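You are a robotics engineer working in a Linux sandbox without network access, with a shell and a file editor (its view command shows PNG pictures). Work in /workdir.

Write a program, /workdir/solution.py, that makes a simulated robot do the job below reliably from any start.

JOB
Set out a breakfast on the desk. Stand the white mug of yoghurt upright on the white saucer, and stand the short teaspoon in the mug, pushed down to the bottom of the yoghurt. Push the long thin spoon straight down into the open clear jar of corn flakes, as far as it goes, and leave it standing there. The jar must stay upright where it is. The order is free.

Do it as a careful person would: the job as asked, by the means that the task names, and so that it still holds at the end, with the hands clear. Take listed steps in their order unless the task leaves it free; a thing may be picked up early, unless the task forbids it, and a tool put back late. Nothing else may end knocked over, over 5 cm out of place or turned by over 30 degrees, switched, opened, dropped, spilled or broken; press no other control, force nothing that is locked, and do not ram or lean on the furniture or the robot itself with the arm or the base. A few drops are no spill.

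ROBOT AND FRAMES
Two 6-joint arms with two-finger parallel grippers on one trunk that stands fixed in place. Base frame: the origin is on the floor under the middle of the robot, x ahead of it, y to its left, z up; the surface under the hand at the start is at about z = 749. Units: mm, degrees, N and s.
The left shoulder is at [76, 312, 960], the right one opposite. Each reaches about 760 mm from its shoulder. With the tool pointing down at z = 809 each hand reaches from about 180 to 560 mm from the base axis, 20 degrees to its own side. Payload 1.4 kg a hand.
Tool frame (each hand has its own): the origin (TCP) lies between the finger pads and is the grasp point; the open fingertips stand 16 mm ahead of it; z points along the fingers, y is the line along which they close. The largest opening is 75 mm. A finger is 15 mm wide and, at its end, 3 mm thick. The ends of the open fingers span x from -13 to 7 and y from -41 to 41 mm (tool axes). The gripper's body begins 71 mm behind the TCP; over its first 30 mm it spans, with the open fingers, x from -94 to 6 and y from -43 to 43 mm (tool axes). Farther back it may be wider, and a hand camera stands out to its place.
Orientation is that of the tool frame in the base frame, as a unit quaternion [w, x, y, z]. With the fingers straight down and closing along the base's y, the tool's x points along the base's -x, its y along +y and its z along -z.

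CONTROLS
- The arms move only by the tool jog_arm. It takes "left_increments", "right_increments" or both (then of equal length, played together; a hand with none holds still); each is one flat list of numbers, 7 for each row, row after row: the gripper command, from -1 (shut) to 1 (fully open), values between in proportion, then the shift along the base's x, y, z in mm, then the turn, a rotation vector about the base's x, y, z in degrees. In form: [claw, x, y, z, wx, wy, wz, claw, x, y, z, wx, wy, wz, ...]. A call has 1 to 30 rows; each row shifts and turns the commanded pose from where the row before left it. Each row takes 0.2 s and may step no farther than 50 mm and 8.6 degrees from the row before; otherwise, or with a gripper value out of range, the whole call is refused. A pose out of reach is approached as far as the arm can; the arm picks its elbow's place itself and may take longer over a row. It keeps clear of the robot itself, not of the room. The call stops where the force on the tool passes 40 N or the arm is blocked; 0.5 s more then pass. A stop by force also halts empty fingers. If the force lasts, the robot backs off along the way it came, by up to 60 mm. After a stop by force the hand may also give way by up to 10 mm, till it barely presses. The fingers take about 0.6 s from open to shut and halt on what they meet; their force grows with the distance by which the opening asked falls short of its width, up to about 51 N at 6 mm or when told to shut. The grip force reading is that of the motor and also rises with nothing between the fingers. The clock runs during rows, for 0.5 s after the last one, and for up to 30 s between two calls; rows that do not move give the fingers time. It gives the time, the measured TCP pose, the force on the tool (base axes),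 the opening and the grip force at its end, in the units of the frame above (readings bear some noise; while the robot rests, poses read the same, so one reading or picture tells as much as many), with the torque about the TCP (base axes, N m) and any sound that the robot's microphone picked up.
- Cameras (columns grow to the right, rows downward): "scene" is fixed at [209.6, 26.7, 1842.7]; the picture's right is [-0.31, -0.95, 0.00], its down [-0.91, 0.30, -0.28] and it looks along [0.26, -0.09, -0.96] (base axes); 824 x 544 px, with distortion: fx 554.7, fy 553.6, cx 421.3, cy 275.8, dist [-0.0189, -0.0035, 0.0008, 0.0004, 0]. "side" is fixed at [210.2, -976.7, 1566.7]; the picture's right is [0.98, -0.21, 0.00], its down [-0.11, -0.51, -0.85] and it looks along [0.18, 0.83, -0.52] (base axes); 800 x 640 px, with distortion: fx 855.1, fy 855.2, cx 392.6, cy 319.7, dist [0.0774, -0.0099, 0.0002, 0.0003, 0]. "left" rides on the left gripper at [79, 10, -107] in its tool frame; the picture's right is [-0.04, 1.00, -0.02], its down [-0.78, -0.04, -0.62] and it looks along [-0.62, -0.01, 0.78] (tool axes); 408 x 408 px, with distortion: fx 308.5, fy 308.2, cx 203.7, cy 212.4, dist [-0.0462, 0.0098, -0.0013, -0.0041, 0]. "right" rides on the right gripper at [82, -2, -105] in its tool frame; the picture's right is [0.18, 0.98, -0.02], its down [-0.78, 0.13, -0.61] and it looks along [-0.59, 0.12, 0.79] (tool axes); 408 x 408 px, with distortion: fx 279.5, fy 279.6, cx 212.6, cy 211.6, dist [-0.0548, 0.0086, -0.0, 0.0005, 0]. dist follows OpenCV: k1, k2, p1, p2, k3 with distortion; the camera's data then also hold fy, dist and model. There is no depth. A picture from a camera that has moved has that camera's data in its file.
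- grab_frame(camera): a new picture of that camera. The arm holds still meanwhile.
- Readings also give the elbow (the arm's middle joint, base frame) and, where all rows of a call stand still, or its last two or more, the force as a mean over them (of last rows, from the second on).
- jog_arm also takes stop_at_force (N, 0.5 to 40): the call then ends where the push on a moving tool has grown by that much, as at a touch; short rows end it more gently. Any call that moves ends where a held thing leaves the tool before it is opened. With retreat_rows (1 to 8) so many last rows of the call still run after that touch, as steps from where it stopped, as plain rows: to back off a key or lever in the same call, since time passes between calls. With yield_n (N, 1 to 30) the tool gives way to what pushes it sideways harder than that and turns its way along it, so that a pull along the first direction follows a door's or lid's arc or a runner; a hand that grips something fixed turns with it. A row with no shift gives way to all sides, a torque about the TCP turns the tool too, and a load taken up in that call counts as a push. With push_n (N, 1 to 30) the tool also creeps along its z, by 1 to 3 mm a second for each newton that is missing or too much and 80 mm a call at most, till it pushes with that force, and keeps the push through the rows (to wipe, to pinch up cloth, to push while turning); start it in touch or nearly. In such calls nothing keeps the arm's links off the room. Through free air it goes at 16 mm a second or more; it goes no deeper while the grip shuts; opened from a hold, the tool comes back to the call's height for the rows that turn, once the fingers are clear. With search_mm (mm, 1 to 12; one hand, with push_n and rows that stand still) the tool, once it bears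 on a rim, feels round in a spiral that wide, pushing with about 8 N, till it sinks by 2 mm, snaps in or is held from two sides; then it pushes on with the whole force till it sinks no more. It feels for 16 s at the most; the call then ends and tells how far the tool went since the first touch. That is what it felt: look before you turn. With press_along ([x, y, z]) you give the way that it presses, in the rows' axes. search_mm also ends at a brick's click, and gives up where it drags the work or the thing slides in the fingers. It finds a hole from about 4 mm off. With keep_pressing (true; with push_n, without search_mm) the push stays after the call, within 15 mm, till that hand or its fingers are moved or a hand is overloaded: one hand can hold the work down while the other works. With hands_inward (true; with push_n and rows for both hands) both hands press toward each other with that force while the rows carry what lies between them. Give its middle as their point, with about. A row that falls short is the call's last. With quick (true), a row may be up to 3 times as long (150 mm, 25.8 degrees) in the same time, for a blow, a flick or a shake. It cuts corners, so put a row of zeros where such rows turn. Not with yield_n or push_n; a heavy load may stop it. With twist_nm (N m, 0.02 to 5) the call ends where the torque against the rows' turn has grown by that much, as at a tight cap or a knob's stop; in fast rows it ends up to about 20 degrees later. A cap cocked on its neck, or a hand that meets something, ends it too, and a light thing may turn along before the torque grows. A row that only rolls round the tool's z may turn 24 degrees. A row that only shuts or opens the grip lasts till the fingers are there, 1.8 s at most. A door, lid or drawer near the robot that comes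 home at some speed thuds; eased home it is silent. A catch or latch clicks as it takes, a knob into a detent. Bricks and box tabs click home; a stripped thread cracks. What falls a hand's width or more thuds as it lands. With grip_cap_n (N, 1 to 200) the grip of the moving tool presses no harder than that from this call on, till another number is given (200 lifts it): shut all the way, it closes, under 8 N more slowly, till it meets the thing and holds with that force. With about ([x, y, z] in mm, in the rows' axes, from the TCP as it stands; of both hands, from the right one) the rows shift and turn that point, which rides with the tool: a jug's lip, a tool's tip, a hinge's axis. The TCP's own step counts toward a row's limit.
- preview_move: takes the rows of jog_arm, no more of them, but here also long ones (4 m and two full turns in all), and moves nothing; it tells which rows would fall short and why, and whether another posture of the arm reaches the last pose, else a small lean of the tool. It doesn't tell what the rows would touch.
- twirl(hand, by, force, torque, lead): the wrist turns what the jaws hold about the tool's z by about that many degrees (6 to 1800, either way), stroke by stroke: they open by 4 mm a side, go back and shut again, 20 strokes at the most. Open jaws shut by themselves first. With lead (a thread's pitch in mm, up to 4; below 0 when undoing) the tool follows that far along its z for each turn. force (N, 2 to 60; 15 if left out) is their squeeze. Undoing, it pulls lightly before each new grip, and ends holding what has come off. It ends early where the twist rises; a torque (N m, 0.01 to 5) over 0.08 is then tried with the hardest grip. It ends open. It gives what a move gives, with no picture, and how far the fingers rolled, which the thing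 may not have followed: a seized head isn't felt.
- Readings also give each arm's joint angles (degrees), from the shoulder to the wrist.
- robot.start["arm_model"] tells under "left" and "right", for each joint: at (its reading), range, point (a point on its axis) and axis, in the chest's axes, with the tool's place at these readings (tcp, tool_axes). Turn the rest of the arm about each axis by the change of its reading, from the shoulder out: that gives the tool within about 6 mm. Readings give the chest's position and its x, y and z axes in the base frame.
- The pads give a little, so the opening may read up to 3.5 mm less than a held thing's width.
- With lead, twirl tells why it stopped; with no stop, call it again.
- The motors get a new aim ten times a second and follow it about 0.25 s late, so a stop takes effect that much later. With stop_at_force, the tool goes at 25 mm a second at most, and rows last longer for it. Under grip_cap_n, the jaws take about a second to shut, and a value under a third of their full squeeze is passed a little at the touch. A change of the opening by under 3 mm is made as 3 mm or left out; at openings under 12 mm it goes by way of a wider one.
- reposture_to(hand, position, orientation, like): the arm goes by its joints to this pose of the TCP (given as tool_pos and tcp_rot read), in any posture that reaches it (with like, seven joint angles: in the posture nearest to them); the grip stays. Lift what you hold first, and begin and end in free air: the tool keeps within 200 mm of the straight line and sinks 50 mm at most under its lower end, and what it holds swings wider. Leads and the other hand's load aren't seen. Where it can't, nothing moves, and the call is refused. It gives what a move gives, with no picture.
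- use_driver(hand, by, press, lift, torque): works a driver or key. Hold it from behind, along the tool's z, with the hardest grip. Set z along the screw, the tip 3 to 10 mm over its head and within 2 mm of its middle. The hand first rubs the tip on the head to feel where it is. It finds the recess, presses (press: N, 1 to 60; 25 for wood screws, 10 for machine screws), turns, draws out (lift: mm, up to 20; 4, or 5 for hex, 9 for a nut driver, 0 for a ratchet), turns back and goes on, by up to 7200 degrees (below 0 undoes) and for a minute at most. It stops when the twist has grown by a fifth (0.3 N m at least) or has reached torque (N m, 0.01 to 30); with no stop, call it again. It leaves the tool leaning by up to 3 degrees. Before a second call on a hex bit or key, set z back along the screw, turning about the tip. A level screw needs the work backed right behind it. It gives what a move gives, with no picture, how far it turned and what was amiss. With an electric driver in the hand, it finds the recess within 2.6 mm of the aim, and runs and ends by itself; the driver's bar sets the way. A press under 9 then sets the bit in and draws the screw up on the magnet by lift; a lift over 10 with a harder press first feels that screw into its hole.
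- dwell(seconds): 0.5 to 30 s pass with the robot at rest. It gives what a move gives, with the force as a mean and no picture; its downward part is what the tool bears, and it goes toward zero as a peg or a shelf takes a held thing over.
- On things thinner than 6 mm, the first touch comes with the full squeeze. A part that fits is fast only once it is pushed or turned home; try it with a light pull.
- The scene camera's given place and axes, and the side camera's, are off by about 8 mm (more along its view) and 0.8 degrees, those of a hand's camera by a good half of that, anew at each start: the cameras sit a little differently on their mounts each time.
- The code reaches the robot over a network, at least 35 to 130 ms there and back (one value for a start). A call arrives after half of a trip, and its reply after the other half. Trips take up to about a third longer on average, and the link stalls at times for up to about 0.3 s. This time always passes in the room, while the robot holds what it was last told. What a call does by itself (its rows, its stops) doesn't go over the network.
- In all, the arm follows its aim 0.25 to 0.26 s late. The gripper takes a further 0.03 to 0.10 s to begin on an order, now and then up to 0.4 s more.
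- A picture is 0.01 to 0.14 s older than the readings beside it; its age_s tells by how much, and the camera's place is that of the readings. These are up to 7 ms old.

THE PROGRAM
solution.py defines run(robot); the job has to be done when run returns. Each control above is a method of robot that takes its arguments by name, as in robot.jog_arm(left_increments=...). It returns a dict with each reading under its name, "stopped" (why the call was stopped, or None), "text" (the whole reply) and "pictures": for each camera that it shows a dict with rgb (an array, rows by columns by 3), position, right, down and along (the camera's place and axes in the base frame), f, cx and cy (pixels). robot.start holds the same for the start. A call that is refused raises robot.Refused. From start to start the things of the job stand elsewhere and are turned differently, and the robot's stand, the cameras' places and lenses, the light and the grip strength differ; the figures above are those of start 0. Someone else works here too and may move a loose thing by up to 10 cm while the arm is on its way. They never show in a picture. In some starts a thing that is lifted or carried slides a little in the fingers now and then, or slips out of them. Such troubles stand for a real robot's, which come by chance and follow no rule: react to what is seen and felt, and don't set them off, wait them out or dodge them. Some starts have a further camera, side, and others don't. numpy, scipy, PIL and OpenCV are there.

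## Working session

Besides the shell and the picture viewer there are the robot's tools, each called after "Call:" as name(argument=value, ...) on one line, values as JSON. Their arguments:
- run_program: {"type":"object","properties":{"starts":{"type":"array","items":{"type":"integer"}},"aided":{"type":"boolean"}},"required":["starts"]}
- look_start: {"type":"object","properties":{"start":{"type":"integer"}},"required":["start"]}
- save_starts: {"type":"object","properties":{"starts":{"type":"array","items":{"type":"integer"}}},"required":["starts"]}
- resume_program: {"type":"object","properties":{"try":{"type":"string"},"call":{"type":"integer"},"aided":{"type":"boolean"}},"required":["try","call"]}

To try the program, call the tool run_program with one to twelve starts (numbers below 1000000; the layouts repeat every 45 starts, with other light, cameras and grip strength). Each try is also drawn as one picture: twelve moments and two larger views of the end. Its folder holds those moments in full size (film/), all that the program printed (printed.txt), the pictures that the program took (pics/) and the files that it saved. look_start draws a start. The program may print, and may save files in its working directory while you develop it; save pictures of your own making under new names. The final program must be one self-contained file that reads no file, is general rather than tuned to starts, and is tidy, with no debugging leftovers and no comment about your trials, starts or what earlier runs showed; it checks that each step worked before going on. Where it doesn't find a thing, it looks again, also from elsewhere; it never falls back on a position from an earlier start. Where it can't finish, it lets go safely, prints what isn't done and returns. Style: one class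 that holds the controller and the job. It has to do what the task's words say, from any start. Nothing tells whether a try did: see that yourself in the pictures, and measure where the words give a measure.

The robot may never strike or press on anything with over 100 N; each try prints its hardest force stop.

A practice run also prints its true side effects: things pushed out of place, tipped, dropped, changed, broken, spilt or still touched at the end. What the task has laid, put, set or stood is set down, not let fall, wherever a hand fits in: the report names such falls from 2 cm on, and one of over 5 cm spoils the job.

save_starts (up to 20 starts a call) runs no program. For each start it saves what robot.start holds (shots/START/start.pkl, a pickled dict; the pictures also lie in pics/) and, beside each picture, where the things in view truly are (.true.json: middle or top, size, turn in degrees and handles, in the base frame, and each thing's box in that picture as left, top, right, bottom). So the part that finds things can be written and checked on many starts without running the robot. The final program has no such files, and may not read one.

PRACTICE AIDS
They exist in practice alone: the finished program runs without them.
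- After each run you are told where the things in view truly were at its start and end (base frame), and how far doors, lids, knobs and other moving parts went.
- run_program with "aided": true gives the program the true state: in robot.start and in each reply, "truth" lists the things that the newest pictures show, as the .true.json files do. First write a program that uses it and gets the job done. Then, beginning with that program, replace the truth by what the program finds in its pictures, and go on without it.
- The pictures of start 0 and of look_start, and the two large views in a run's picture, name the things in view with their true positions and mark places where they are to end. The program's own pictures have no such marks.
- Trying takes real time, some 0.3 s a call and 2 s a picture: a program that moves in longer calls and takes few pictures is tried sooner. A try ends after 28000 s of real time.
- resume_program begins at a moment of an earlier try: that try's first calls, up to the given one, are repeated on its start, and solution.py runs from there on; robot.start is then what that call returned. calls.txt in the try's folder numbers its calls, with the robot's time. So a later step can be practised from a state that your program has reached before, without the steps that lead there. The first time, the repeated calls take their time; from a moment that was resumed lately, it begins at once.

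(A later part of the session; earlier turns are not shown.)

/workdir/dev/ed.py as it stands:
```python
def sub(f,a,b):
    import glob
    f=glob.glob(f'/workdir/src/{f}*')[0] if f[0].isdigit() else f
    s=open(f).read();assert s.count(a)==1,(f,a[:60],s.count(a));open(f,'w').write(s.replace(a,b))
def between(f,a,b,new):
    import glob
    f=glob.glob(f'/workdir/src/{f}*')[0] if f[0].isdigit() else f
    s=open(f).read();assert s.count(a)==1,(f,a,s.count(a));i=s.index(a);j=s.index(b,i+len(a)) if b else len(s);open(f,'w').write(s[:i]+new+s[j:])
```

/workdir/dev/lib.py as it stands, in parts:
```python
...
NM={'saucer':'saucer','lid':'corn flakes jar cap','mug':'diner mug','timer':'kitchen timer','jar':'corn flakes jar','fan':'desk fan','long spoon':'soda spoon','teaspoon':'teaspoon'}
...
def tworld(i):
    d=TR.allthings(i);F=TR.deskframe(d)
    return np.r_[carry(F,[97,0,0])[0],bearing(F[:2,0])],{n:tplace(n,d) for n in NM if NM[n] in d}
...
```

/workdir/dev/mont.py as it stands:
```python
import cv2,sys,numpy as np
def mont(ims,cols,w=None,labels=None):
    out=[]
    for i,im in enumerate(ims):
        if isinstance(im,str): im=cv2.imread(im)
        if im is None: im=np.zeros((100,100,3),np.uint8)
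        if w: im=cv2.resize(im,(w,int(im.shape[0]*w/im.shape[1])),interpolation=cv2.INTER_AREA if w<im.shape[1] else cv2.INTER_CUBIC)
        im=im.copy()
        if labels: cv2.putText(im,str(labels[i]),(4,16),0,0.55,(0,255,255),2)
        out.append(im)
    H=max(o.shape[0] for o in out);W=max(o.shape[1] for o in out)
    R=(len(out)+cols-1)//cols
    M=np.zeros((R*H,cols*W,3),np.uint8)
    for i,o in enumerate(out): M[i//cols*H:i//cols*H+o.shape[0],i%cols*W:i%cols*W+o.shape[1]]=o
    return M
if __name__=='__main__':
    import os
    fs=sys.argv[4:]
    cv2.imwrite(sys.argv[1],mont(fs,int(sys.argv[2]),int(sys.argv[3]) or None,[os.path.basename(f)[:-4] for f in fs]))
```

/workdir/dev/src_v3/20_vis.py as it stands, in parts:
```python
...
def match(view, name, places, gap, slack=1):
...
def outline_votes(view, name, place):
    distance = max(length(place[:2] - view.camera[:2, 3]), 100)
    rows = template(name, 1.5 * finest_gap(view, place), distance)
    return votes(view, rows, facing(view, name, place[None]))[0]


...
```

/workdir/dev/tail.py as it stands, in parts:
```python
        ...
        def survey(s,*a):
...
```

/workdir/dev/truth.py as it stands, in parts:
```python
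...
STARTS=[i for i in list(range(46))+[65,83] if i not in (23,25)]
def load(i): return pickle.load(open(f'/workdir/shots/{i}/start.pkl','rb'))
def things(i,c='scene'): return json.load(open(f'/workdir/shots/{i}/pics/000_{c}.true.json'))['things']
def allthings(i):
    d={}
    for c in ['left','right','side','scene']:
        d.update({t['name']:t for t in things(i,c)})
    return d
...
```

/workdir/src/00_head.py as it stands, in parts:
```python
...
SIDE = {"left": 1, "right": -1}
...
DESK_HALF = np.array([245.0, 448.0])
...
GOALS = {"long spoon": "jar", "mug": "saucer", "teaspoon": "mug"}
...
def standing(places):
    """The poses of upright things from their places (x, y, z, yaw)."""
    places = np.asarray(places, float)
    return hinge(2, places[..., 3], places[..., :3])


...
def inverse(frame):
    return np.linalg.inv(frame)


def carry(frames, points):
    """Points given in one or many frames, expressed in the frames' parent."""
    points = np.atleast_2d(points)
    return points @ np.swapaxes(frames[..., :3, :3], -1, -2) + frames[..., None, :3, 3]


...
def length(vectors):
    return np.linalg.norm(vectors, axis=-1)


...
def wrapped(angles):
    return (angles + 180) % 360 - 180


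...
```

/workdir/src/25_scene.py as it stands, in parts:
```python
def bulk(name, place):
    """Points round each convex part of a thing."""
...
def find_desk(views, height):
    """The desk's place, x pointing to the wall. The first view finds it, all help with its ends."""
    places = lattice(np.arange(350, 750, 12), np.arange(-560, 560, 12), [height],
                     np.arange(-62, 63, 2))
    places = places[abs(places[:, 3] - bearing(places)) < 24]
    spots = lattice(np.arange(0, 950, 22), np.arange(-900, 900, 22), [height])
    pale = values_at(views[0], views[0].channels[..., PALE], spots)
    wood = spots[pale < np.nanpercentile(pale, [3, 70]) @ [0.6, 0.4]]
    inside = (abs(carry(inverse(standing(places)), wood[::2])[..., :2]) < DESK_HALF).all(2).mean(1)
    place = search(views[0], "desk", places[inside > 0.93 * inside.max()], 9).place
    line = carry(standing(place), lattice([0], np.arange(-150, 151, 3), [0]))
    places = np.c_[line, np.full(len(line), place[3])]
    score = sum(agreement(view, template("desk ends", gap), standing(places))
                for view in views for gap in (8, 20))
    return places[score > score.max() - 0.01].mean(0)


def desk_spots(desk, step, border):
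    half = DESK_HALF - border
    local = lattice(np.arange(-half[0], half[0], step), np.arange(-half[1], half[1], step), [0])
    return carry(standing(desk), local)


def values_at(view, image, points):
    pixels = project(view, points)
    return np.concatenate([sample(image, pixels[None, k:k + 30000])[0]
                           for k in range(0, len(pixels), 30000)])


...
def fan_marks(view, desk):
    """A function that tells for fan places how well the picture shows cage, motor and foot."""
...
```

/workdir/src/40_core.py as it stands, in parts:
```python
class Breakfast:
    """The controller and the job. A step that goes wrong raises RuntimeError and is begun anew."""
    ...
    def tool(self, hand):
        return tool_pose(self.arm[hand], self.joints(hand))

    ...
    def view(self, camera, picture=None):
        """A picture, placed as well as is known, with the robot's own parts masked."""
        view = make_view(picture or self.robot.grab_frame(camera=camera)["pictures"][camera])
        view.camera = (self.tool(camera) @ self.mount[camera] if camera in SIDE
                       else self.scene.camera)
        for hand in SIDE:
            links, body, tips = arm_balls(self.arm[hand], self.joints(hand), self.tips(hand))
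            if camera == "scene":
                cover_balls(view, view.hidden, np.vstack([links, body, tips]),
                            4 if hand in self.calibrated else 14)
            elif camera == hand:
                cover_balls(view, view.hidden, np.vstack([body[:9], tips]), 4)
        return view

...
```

View /workdir/dev/m1.png

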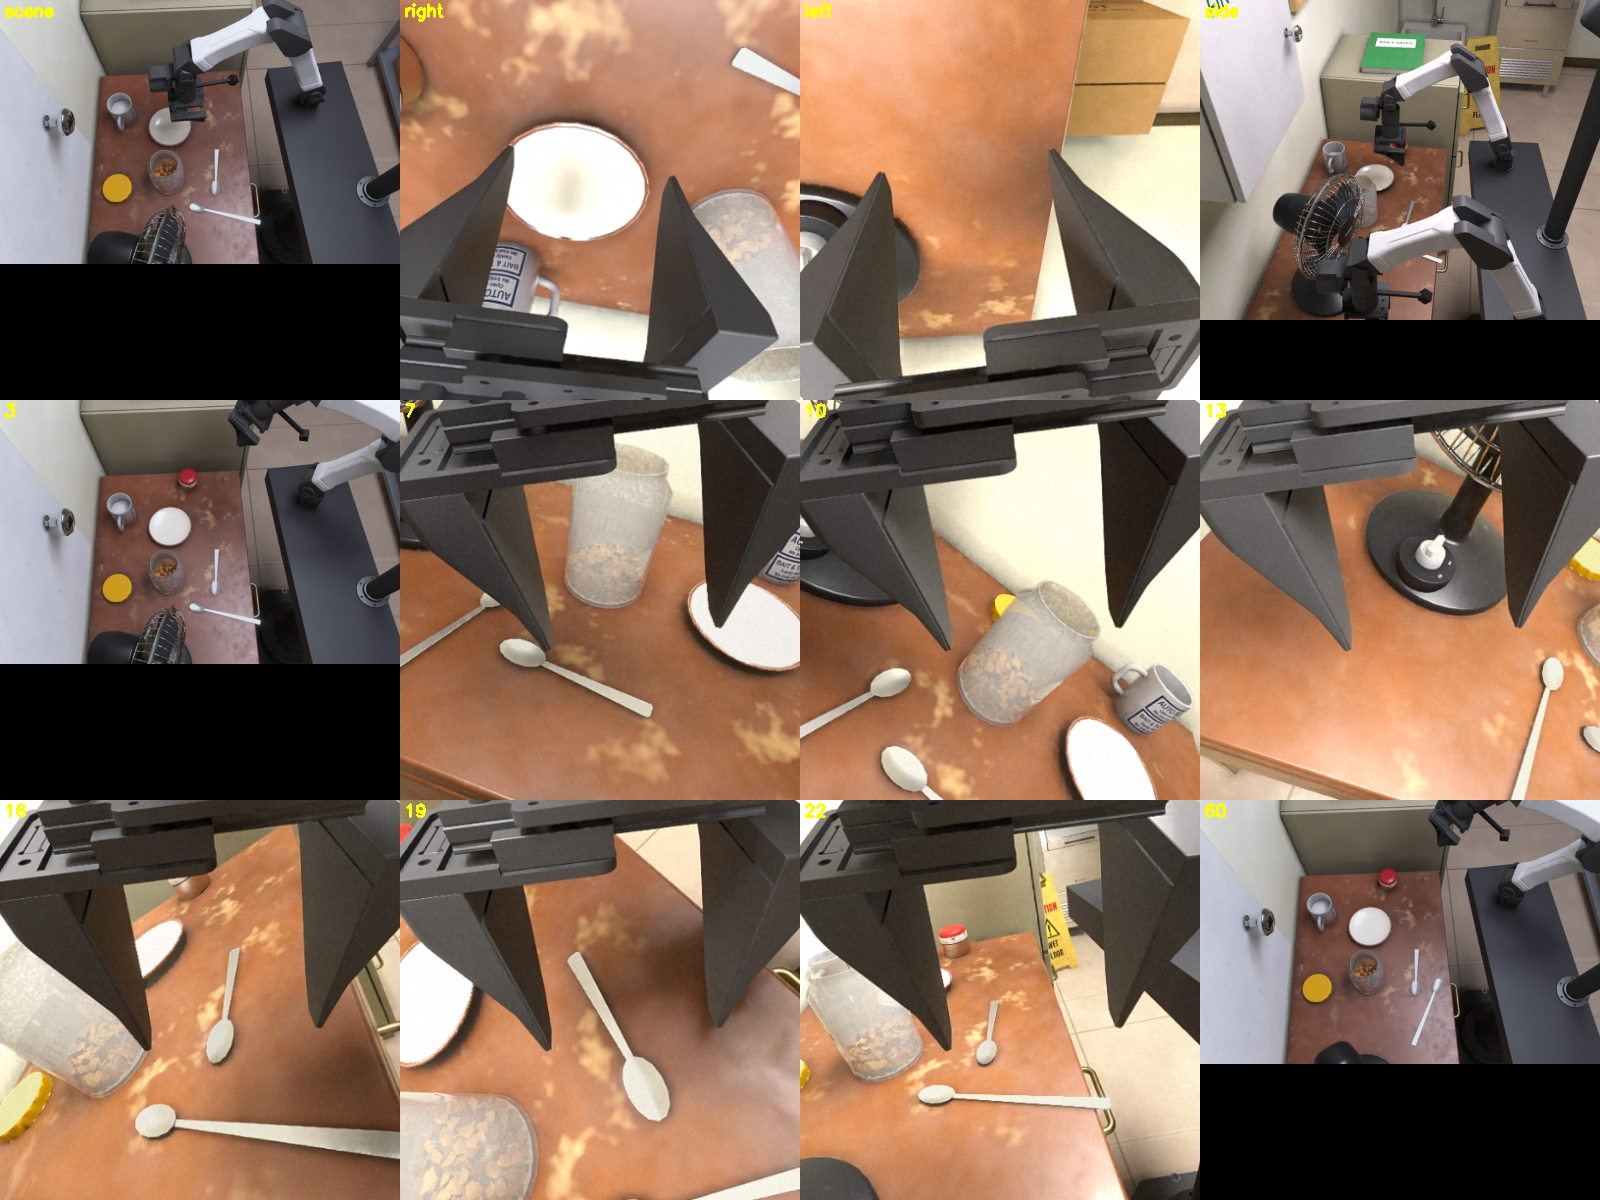

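Call:
save_starts(starts=[1000,1001,1002,1003,1004,1005,1006,1007,1008,1009,1010,1011,1012,1013,1014,1015,1016,1017,1018,1019])

```text
shots/1000: start.pkl, pics/000_scene.true.json, pics/000_right.true.json, pics/000_left.true.json, pics/000_side.true.json
shots/1001: start.pkl, pics/000_scene.true.json, pics/000_right.true.json, pics/000_left.true.json, pics/000_side.true.json
shots/1002: start.pkl, pics/000_scene.true.json, pics/000_right.true.json, pics/000_left.true.json, pics/000_side.true.json
shots/1003: start.pkl, pics/000_scene.true.json, pics/000_right.true.json, pics/000_left.true.json, pics/000_side.true.json
shots/1004: start.pkl, pics/000_scene.true.json, pics/000_right.true.json, pics/000_left.true.json, pics/000_side.true.json
shots/1005: start.pkl, pics/000_scene.true.json, pics/000_right.true.json, pics/000_left.true.json, pics/000_side.true.json
shots/1006: start.pkl, pics/000_scene.true.json, pics/000_right.true.json, pics/000_left.true.json, pics/000_side.true.json
shots/1007: start.pkl, pics/000_scene.true.json, pics/000_right.true.json, pics/000_left.true.json, pics/000_side.true.json
shots/1008: start.pkl, pics/000_scene.true.json, pics/000_right.true.json, pics/000_left.true.json, pics/000_side.true.json
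shots/1009: start.pkl, pics/000_scene.true.json, pics/000_right.true.json, pics/000_left.true.json, pics/000_side.true.json
shots/1010: start.pkl, pics/000_scene.true.json, pics/000_right.true.json, pics/000_left.true.json, pics/000_side.true.json
shots/1011: start.pkl, pics/000_scene.true.json, pics/000_right.true.json, pics/000_left.true.json, pics/000_side.true.json
shots/1012: start.pkl, pics/000_scene.true.json, pics/000_right.true.json, pics/000_left.true.json, pics/000_side.true.json
shots/1013: start.pkl, 
shots/1014: start.pkl, pics/000_scene.true.json, pics/000_right.true.json, pics/000_left.true.json, pics/000_side.true.json
shots/1015: start.pkl, 
shots/1016: start.pkl, pics/000_scene.true.json, pics/000_right.true.json, pics/000_left.true.json, pics/000_side.true.json
shots/1017: start.pkl, pics/000_scene.true.json, pics/000_right.true.json, pics/000_left.true.json, pics/000_side.true.json
shots/1018: start.pkl, pics/000_scene.true.json, pics/000_right.true.json, pics/000_left.true.json, pics/000_side.true.json
shots/1019: start.pkl, pics/000_scene.true.json, pics/000_right.true.json, pics/000_left.true.json, pics/000_side.true.json
```

```bash
cd /workdir/dev; cat truth.py; ls ../shots | tr '\n' ' '
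```

```text
import numpy as np, cv2, pickle, json
from scipy.optimize import least_squares
from kin import *
A=np.linspace(0,2*np.pi,72,endpoint=False)
def ring(r,z,cx=0): return np.c_[cx+r*np.cos(A),r*np.sin(A),np.full(len(A),z)]
def spoon(L): return np.r_[np.c_[L/2-19+19*np.cos(A),11.5*np.sin(A),np.full(len(A),2.5)],[[-L/2,5,0],[-L/2,-5,0],[-L/2,5,3],[-L/2,-5,3]]]
MODEL={'saucer':np.r_[ring(72,20),ring(35,0)],'corn flakes jar cap':np.r_[ring(44,0),ring(44,16)],'corn flakes jar':np.r_[ring(47,0),ring(50,4),ring(50,122),ring(42,150)],
 'diner mug':np.r_[ring(39,0,-16.5),ring(39,94,-16.5),[[55,0,49],[48,0,70],[48,0,28]]],'teaspoon':spoon(151),'soda spoon':spoon(216),'kitchen timer':np.r_[ring(31,0),ring(31,34)]}
def campose(p): 
    R=np.c_[p['right'],p['down'],p['along']];u,_,v=np.linalg.svd(R);return pose(u@v,p['position'])
def proj(p,C,X):
    Y=(X-C[:3,3])@C[:3,:3];x=Y[:,0]/Y[:,2];y=Y[:,1]/Y[:,2];k1,k2,p1,p2,k3=p['dist'];r=x*x+y*y;d=1+k1*r+k2*r*r
    return np.c_[p['f']*(x*d+2*p1*x*y+p2*(r+2*x*x))+p['cx'],p['fy']*(y*d+p1*(r+2*y*y)+2*p2*x*y)+p['cy']]
def pts(t): return MODEL[t['name']]@rv([0,0,t['yaw']]).T+[t['centre'][0],t['centre'][1],t['foot_top_z'][0]]
def boxres(p,C,things):
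    out=[];H,W=p['rgb'].shape[:2]
    for t in things:
        if t['name'] in MODEL and 'box' in t and t.get('tilt',0)==0:
            b=np.array(t['box'],float)
            if b[0]<-30 or b[1]<-30 or b[2]>W+30 or b[3]>H+30: continue
            u=proj(p,C,pts(t));out.append(np.r_[u.min(0),u.max(0)]-b)
    return np.array(out).reshape(-1,4)
def truecam(p,things):
    C0=campose(p)
    f=lambda x:pose(rv(x[:3])@C0[:3,:3],C0[:3,3]+x[3:])
    s=least_squares(lambda x:np.r_[boxres(p,f(x),things).ravel(),x[:3]/10,x[3:]/30],np.zeros(6),loss='soft_l1')
    return f(s.x),boxres(p,f(s.x),things)
STARTS=[i for i in list(range(46))+[65,83] if i not in (23,25)]
def load(i): return pickle.load(open(f'/workdir/shots/{i}/start.pkl','rb'))
def things(i,c='scene'): return json.load(open(f'/workdir/shots/{i}/pics/000_{c}.true.json'))['things']
def allthings(i):
    d={}
    for c in ['left','right','side','scene']:
        d.update({t['name']:t for t in things(i,c)})
    return d
def deskframe(d):
    t=d['desk drawer'];c=np.array(t['centre']);h=np.array(t['handles'][0]);a=np.degrees(np.arctan2(c[1]-h[1],c[0]-h[0]))
    return pose(rv([0,0,a]),[c[0],c[1],d['saucer']['foot_top_z'][0]])
def ortho(p,C,F,x0,x1,y0,y1,s):
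    xs=np.arange(x1,x0,-s);ys=np.arange(y1,y0,-s);Y,X=np.meshgrid(ys,xs)
    P=np.c_[X.ravel(),Y.ravel(),np.zeros(X.size)]@F[:3,:3].T+F[:3,3]
    u=proj(p,C,P).astype(np.float32).reshape(*X.shape,2)
    return cv2.remap(p['rgb'],u,None,cv2.INTER_CUBIC)
0 1 10 1000 1001 1002 1003 1004 1005 1006 1007 1008 1009 1010 1011 1012 1013 1014 1015 1016 1017 1018 1019 11 12 13 14 15 16 17 18 19 2 20 21 22 23 24 25 26 27 28 29 3 30 31 32 33 34 35 36 37 38 39 4 40 41 42 43 44 45 5 6 65 68 7 70 8 83 9 
```

Call:
save_starts(starts=[1020,1021,1022,1023,1024,1025,1026,1027,1028,1029,1030,1031,1032,1033,1034,1035,1036,1037,1038,1039])

```text
shots/1020: start.pkl, pics/000_scene.true.json, pics/000_right.true.json, pics/000_left.true.json, pics/000_side.true.json
shots/1021: start.pkl, pics/000_scene.true.json, pics/000_right.true.json, pics/000_left.true.json, pics/000_side.true.json
shots/1022: start.pkl, pics/000_scene.true.json, pics/000_right.true.json, pics/000_left.true.json, pics/000_side.true.json
shots/1023: start.pkl, pics/000_scene.true.json, pics/000_right.true.json, pics/000_left.true.json, pics/000_side.true.json
shots/1024: start.pkl, pics/000_scene.true.json, pics/000_right.true.json, pics/000_left.true.json, pics/000_side.true.json
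shots/1025: start.pkl, pics/000_scene.true.json, pics/000_right.true.json, pics/000_left.true.json, pics/000_side.true.json
shots/1026: start.pkl, pics/000_scene.true.json, pics/000_right.true.json, pics/000_left.true.json, pics/000_side.true.json
shots/1027: start.pkl, pics/000_scene.true.json, pics/000_right.true.json, pics/000_left.true.json, pics/000_side.true.json
shots/1028: start.pkl, pics/000_scene.true.json, pics/000_right.true.json, pics/000_left.true.json, pics/000_side.true.json
shots/1029: start.pkl, pics/000_scene.true.json, pics/000_right.true.json, pics/000_left.true.json, pics/000_side.true.json
shots/1030: start.pkl, pics/000_scene.true.json, pics/000_right.true.json, pics/000_left.true.json, pics/000_side.true.json
shots/1031: start.pkl, pics/000_scene.true.json, pics/000_right.true.json, pics/000_left.true.json, pics/000_side.true.json
shots/1032: start.pkl, pics/000_scene.true.json, pics/000_right.true.json, pics/000_left.true.json, pics/000_side.true.json
shots/1033: start.pkl, pics/000_scene.true.json, pics/000_right.true.json, pics/000_left.true.json, pics/000_side.true.json
shots/1034: start.pkl, pics/000_scene.true.json, pics/000_right.true.json, pics/000_left.true.json, pics/000_side.true.json
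shots/1035: start.pkl, pics/000_scene.true.json, pics/000_right.true.json, pics/000_left.true.json, pics/000_side.true.json
shots/1036: start.pkl, pics/000_scene.true.json, pics/000_right.true.json, pics/000_left.true.json, pics/000_side.true.json
shots/1037: start.pkl, pics/000_scene.true.json, pics/000_right.true.json, pics/000_left.true.json, pics/000_side.true.json
shots/1038: start.pkl, pics/000_scene.true.json, pics/000_right.true.json, pics/000_left.true.json, pics/000_side.true.json
shots/1039: start.pkl, pics/000_scene.true.json, pics/000_right.true.json, pics/000_left.true.json, pics/000_side.true.json
```

Call:
save_starts(starts=[1040,1041,1042,1043,1044,1045,1046,1047,1048,1049,1050,1051,1052,1053,1054,1055,1056,1057,1059,1063])

```text
shots/1040: start.pkl, 
shots/1041: start.pkl, pics/000_scene.true.json, pics/000_right.true.json, pics/000_left.true.json, pics/000_side.true.json
shots/1042: start.pkl, pics/000_scene.true.json, pics/000_right.true.json, pics/000_left.true.json, pics/000_side.true.json
shots/1043: start.pkl, pics/000_scene.true.json, pics/000_right.true.json, pics/000_left.true.json, pics/000_side.true.json
shots/1044: start.pkl, pics/000_scene.true.json, pics/000_right.true.json, pics/000_left.true.json, pics/000_side.true.json
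shots/1045: start.pkl, pics/000_scene.true.json, pics/000_right.true.json, pics/000_left.true.json, pics/000_side.true.json
shots/1046: start.pkl, pics/000_scene.true.json, pics/000_right.true.json, pics/000_left.true.json, pics/000_side.true.json
shots/1047: start.pkl, pics/000_scene.true.json, pics/000_right.true.json, pics/000_left.true.json, pics/000_side.true.json
shots/1048: start.pkl, pics/000_scene.true.json, pics/000_right.true.json, pics/000_left.true.json, pics/000_side.true.json
shots/1049: start.pkl, pics/000_scene.true.json, pics/000_right.true.json, pics/000_left.true.json, pics/000_side.true.json
shots/1050: start.pkl, pics/000_scene.true.json, pics/000_right.true.json, pics/000_left.true.json, pics/000_side.true.json
shots/1051: start.pkl, pics/000_scene.true.json, pics/000_right.true.json, pics/000_left.true.json, pics/000_side.true.json
shots/1052: start.pkl, pics/000_scene.true.json, pics/000_right.true.json, pics/000_left.true.json, pics/000_side.true.json
shots/1053: start.pkl, pics/000_scene.true.json, pics/000_right.true.json, pics/000_left.true.json, pics/000_side.true.json
shots/1054: start.pkl, pics/000_scene.true.json, pics/000_right.true.json, pics/000_left.true.json, pics/000_side.true.json
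shots/1055: start.pkl, pics/000_scene.true.json, pics/000_right.true.json, pics/000_left.true.json, pics/000_side.true.json
shots/1056: start.pkl, pics/000_scene.true.json, pics/000_right.true.json, pics/000_left.true.json, pics/000_side.true.json
shots/1057: start.pkl, pics/000_scene.true.json, pics/000_right.true.json, pics/000_left.true.json, pics/000_side.true.json
shots/1059: start.pkl, pics/000_scene.true.json, pics/000_right.true.json, pics/000_left.true.json, pics/000_side.true.json
shots/1063: start.pkl, pics/000_scene.true.json, pics/000_right.true.json, pics/000_left.true.json, pics/000_side.true.json
```

```bash
cd /workdir/dev; export OMP_NUM_THREADS=1 OPENBLAS_NUM_THREADS=1; sed -i "s/^STARTS=.*/import glob\nSTARTS=sorted(int(f.split('\/')[3]) for f in glob.glob('\/workdir\/shots\/*\/pics\/000_scene.true.json'))/" truth.py; cat > e1.py <<'E'
from ed import *
sub('25','''    inside = (abs(carry(inverse(standing(places)), wood[::2])[..., :2]) < DESK_HALF).all(2).mean(1)
''','''    inside = np.hstack([(abs(carry(frames, wood[::2])[..., :2]) < DESK_HALF).all(2).mean(1)
                        for frames in np.array_split(inverse(standing(places)), 40)])
''')
E
python3 e1.py; cat > v1.py <<'E'
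from lib import *
def one(i):
    S=TR.load(i);B=Breakfast(SimpleNamespace(start=S));B.survey(B.first_views[:1]);D,W=tworld(i);o=[]
    sh=np.median([B.things[n][:2]-W[n][:2] for n in W if n in B.things],0)
    e=B.desk-D
    if length(e[:2]-sh)>25 or abs(e[3])>3: o.append(f'desk {e}')
    for n in NM:
        if n in W and n in B.things:
            e=length(B.things[n][:2]-W[n][:2]-sh);a=abs(wrapped(B.things[n][3]-W[n][3])) if n in GOALS or n=='fan' else 0
            if e>15 or a>25: o.append(f'{n} e{e:.0f} a{a:.0f}')
        elif n in W and n!='timer':
            s=np.isfinite(outline_votes(B.scene,n,W[n])).mean()
            if s>0.8 or n in('jar','mug'): o.append(f'{n} MISS {s:.1f}')
    v=B.scene;f=np.vstack(bulk('fan',W['fan']));vis=np.isfinite(values_at(v,v.channels[...,0],f)).mean()
    return i,vis,'side' in S['pictures'],o
from multiprocessing import Pool
O=Pool(2).map(one,TR.STARTS)
for i,vis,s,o in O:
    if o or vis<0.8: print(i,f'v{vis:.2f}',*o)
print(len(O),sum(o[2] for o in O))
E
time python3 v1.py
```

```text
multiprocessing.pool.RemoteTraceback: 
"""
Traceback (most recent call last):
  File "/workdir/dev/v1.py", line 14, in one
    v=B.scene;f=np.vstack(bulk('fan',W['fan']));vis=np.isfinite(values_at(v,v.channels[...,0],f)).mean()
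                                     ~^^^^^^^
KeyError: 'fan'
"""

The above exception was the direct cause of the following exception:

Traceback (most recent call last):
  File "/workdir/dev/v1.py", line 17, in <module>
    O=Pool(2).map(one,TR.STARTS)
KeyError: 'fan'

real	4m1.767s
user	7m48.040s
sys	0m5.844s
```

```bash
cd /workdir/dev; export OMP_NUM_THREADS=1 OPENBLAS_NUM_THREADS=1; cat > e1.py <<'E'
from ed import *
sub('truth.py','''def allthings(i):
    d={}
''','''def allthings(i):
    d=allthings1(i)
    for j in STARTS:
        if j%45==i%45 and j!=i:
            e=allthings1(j);dz=d['saucer']['centre'][2]-e['saucer']['centre'][2]
            if np.linalg.norm(np.subtract(d['saucer']['centre'],e['saucer']['centre'])[:2])>1: continue
            for n,t in e.items():
                if n not in d and 'foot_top_z' in t: t['centre'][2]+=dz;t['foot_top_z']=[z+dz for z in t['foot_top_z']];d[n]=t
    return d
def allthings1(i):
    d={}
''')
E
python3 e1.py; python3 - <<'E'
from lib import *
for l in (0,1,28,20,9):
  for i in TR.STARTS:
    if i%45==l:
        d=TR.allthings1(i);p=TR.load(i)['pictures']['scene'];print(i,d['saucer']['centre'],d.get('desk fan',{}).get('centre'),p['position'],p['f'],p['rgb'].shape)
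print([i for i in TR.STARTS if 'desk fan' not in TR.allthings(i)])
E
```

```text
0 [471.0, -99.0, 760.0] [498.0, 300.0, 949.0] [ 209.6   26.7 1842.7] 554.7 (544, 824, 3)
45 [471.0, -99.0, 760.0] [498.0, 300.0, 949.0] [ 398.2   24.7 1865. ] 413.6 (544, 824, 3)
1035 [471.0, -99.0, 760.0] [498.0, 300.0, 949.0] [ 305.6 -113.8 1838.2] 508.7 (544, 824, 3)
1 [459.0, -65.0, 753.0] [552.0, 323.0, 942.0] [ 124.5   37.  1731.2] 498.5 (544, 824, 3)
1036 [459.0, -65.0, 753.0] [552.0, 323.0, 942.0] [ 515.    60.3 1797.5] 732.7 (544, 824, 3)
28 [498.0, -309.0, 766.0] [582.0, 121.0, 954.0] [ 450.3  183.6 1836.7] 732.7 (544, 824, 3)
1018 [498.0, -309.0, 766.0] [582.0, 121.0, 954.0] [ 423.7   64.1 1861.2] 770.1 (544, 824, 3)
1063 [498.0, -309.0, 766.0] [582.0, 121.0, 954.0] [ 393.5  211.1 1827.7] 775.1 (544, 824, 3)
20 [483.0, 291.0, 770.0] [175.0, 720.0, 959.0] [ 321.5  183.8 1985.7] 728.6 (544, 824, 3)
65 [483.0, 291.0, 770.0] [175.0, 720.0, 959.0] [ 442.9  225.2 1986.2] 732.7 (544, 824, 3)
1010 [483.0, 291.0, 770.0] [175.0, 720.0, 959.0] [ 361.1 -108.5 1927.7] 770.1 (544, 824, 3)
1055 [483.0, 291.0, 770.0] [175.0, 720.0, 959.0] [ 375.7  331.6 1983.2] 672.0 (544, 824, 3)
9 [433.0, -199.0, 759.0] [556.0, 247.0, 948.0] [ 299.6  284.8 1769.8] 685.5 (544, 824, 3)
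1044 [433.0, -199.0, 759.0] [556.0, 247.0, 948.0] [ 444.1   47.2 1827.8] 725.5 (544, 824, 3)
[38, 83, 1028]
```

```bash
cd /workdir/dev; export OMP_NUM_THREADS=1 OPENBLAS_NUM_THREADS=1; sed -i "s/bulk('fan',W\['fan'\])/bulk('fan',W.get('fan',B.things['fan']))/" v1.py; time python3 v1.py; python3 - <<'E'
from lib import *
ims=[];lab=[]
for i in (38,83,1028,1018,1063,1036):
    P=TR.load(i)['pictures']
    for c in('scene','side'): ims.append(P[c]['rgb'][...,::-1]);lab.append(f'{i} {c}')
cv2.imwrite('m1.png',mont(ims,4,400,lab))
E
```

```text
3 v1.00 desk [-1.5 17.4  7.   1.2] timer e24 a0
5 v0.42 fan e7 a109
9 v0.53
11 v0.35 desk [ 7.3 29.  -4.   0.8] fan e4 a112
12 v0.09 fan e2 a166
15 v0.98 timer e15 a0
16 v0.78
18 v0.55 fan e2 a124
20 v0.56
22 v0.76
28 v0.49 fan e117 a159
32 v0.25 desk [ -7.4 -25.1   4.    0.4]
39 v1.00 fan e20 a19
41 v0.67 fan e2 a40
42 v1.00 fan e8 a92
65 v0.65
1001 v0.43 fan e3 a128
1005 v0.60 fan e75 a152 long spoon MISS 1.0
1008 v0.92 timer e16 a0
1009 v0.77
1012 v0.82 fan e83 a175
1018 v0.51
1020 v0.84 desk [ -7.1 -17.4   8.   -0.3] fan e4 a116
1027 v0.52 fan e4 a116
1029 v0.91 jar MISS 1.0
1034 v0.39 fan e5 a92
1036 v0.32 fan e4 a90
1038 v0.55 fan e8 a139
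1039 v1.00 desk [-6.1  6.6  6.   0.2]
1044 v0.44 fan e4 a114
1045 v0.64
1046 v0.37 fan e3 a124
1047 v0.52 fan e5 a134
1048 v0.71
1052 v0.39
1053 v0.25 jar MISS 1.0 fan e3 a124 long spoon MISS 1.0
1055 v0.00 fan e201 a98
1056 v0.69 timer e26 a0
1059 v1.00 mug e3 a154
1063 v0.62
103 103
real	4m33.115s
user	8m46.454s
sys	0m6.689s
```

View /workdir/dev/m1.png

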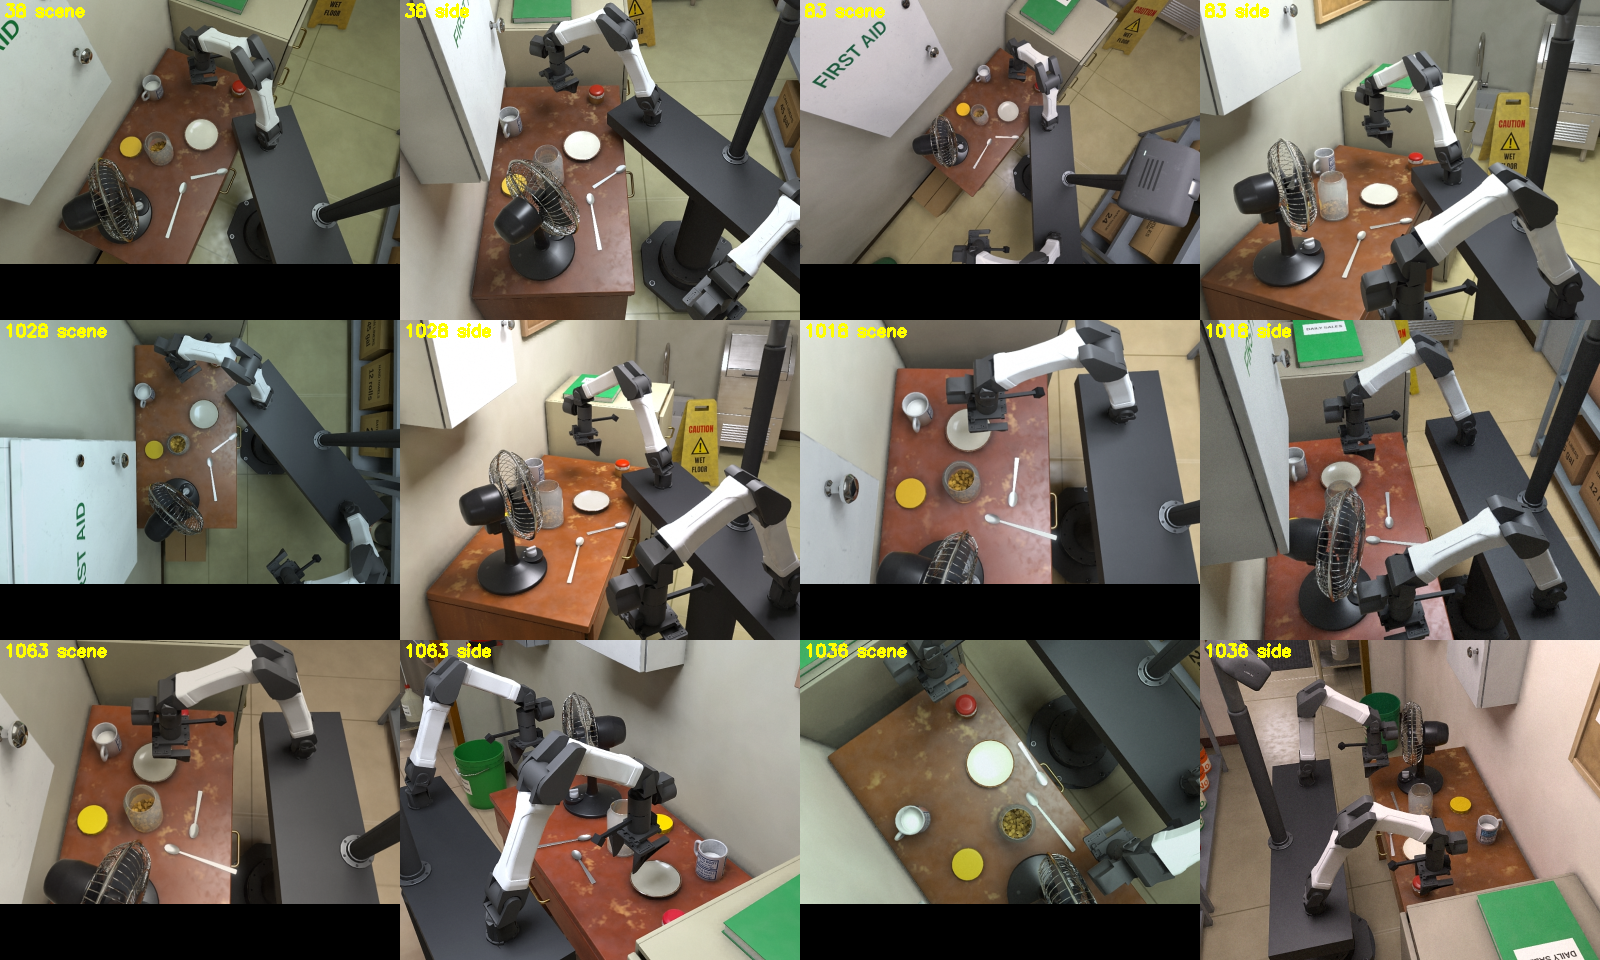

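```bash
cd /workdir/dev; export OMP_NUM_THREADS=1 OPENBLAS_NUM_THREADS=1; cat > e1.py <<'E'
from ed import *
sub('40','''        view.camera = (self.tool(camera) @ self.mount[camera] if camera in SIDE
                       else self.scene.camera)
''','''        if camera in SIDE:
            view.camera = self.tool(camera) @ self.mount[camera]
        elif camera == "scene":
            view.camera = self.scene.camera
''')
sub('40','''            if camera == "scene":
                cover''','''            if camera not in SIDE:
                cover''')
E
python3 e1.py; cat > f3.py <<'E'
from lib import *
import warnings;warnings.simplefilter('ignore')
def one(i):
    S=TR.load(i);B=Breakfast(SimpleNamespace(start=S));D,W=tworld(i)
    if 'fan' not in W: return
    V=B.first_views+[B.view('side',S['pictures']['side'])];desk=find_desk(V[:3],749)
    spots,yaws=desk_spots(desk,12,60),desk[3]+np.arange(105,256,15)
    P=np.c_[np.repeat(spots,len(yaws),0),np.tile(yaws,len(spots))]
    M=np.float32([fan_marks(v,desk)(P) for v in V]);F=np.float32([np.repeat(match(v,'fan',P[::len(yaws)],10),len(yaws)) for v in V])
    return i,P,M,F,W['fan'],desk,D
from multiprocessing import Pool
O=[o for o in Pool(2).map(one,TR.STARTS) if o];pickle.dump(O,open('f3.pkl','wb'))
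X=np.array([np.r_[carry(inverse(standing(o[6])),o[4][:3])[0,:2],wrapped(o[4][3]-o[6][3]-180)] for o in O]);print(X.min(0),X.max(0))
E
time python3 f3.py; cat > f4.py <<'E'
from lib import *
O=pickle.load(open('f3.pkl','rb'))
for wm,wf in [([1,0,0,0],[0,0,0,0]),([1,0,0,0],[1,0,0,0]),([1,0,0,0],[1,1,1,0]),([1,.5,.5,0],[1,1,1,0]),([1,1,1,0],[1,1,1,0]),([1,1,1,1],[1,1,1,1]),([1,0,0,1],[1,1,1,1])]:
    E=[];
    for i,P,M,F,t,*_ in O:
        p=P[(np.array(wm)@M+np.array(wf)@F).argmax()];E.append((i,int(length((p-t)[:2])),int(abs(wrapped(p[3]-t[3])))))
    print(wm,wf,np.percentile([e[1:] for e in E],[50,90],axis=0).tolist(),[e for e in E if e[1]>45 or e[2]>35])
E
python3 f4.py
```

```text
[-31.9 144.5 -55.3] [136.8 348.8  58.1]
[1, 0, 0, 0] [0, 0, 0, 0] [[15.5, 4.0], [56.300000000000026, 116.20000000000002]] [(5, 16, 123), (9, 70, 89), (11, 23, 129), (12, 17, 119), (15, 75, 74), (18, 20, 116), (22, 102, 119), (28, 59, 57), (42, 670, 110), (1001, 12, 130), (1005, 56, 120), (1012, 92, 118), (1018, 30, 58), (1020, 40, 84), (1027, 59, 86), (1034, 86, 43), (1038, 54, 121), (1044, 7, 90), (1046, 16, 129), (1047, 11, 118), (1053, 123, 3), (1055, 215, 7)]
[1, 0, 0, 0] [1, 0, 0, 0] [[15.0, 4.0], [29.10000000000001, 90.90000000000008]] [(5, 28, 123), (11, 10, 114), (12, 14, 119), (18, 15, 116), (28, 59, 57), (1001, 12, 130), (1020, 33, 99), (1027, 47, 71), (1036, 19, 61), (1038, 15, 121), (1044, 19, 90), (1046, 11, 129), (1047, 22, 118), (1053, 16, 131), (1055, 215, 7)]
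[1, 0, 0, 0] [1, 1, 1, 0] [[14.0, 3.0], [25.0, 90.90000000000008]] [(5, 22, 123), (11, 27, 114), (12, 14, 119), (18, 15, 116), (1001, 12, 130), (1020, 23, 99), (1027, 17, 86), (1036, 19, 61), (1038, 22, 121), (1044, 8, 90), (1046, 11, 129), (1047, 22, 118), (1053, 4, 101)]
[1, 0.5, 0.5, 0] [1, 1, 1, 0] [[13.0, 3.5], [25.0, 99.20000000000002]] [(5, 22, 123), (11, 27, 114), (12, 14, 119), (18, 15, 116), (22, 18, 119), (1001, 12, 130), (1020, 23, 99), (1027, 17, 86), (1036, 19, 46), (1038, 22, 121), (1044, 8, 90), (1046, 11, 129), (1047, 11, 118), (1053, 4, 101)]
[1, 1, 1, 0] [1, 1, 1, 0] [[14.0, 3.0], [25.0, 90.90000000000008]] [(5, 22, 123), (11, 10, 99), (18, 15, 116), (22, 18, 119), (32, 66, 7), (1001, 12, 130), (1020, 23, 99), (1027, 17, 86), (1036, 14, 61), (1038, 22, 121), (1044, 8, 90), (1046, 11, 129), (1047, 11, 118), (1053, 4, 101)]
[1, 1, 1, 1] [1, 1, 1, 1] [[11.0, 3.0], [22.10000000000001, 14.0]] [(18, 3, 131), (1001, 12, 130), (1020, 23, 84), (1047, 11, 118)]
[1, 0, 0, 1] [1, 1, 1, 1] [[11.0, 3.0], [23.0, 16.0]] [(18, 15, 131), (22, 18, 104), (1001, 12, 130), (1020, 23, 84), (1038, 15, 121), (1047, 22, 118)]
real	1m8.746s
user	2m4.439s
sys	0m9.375s
```

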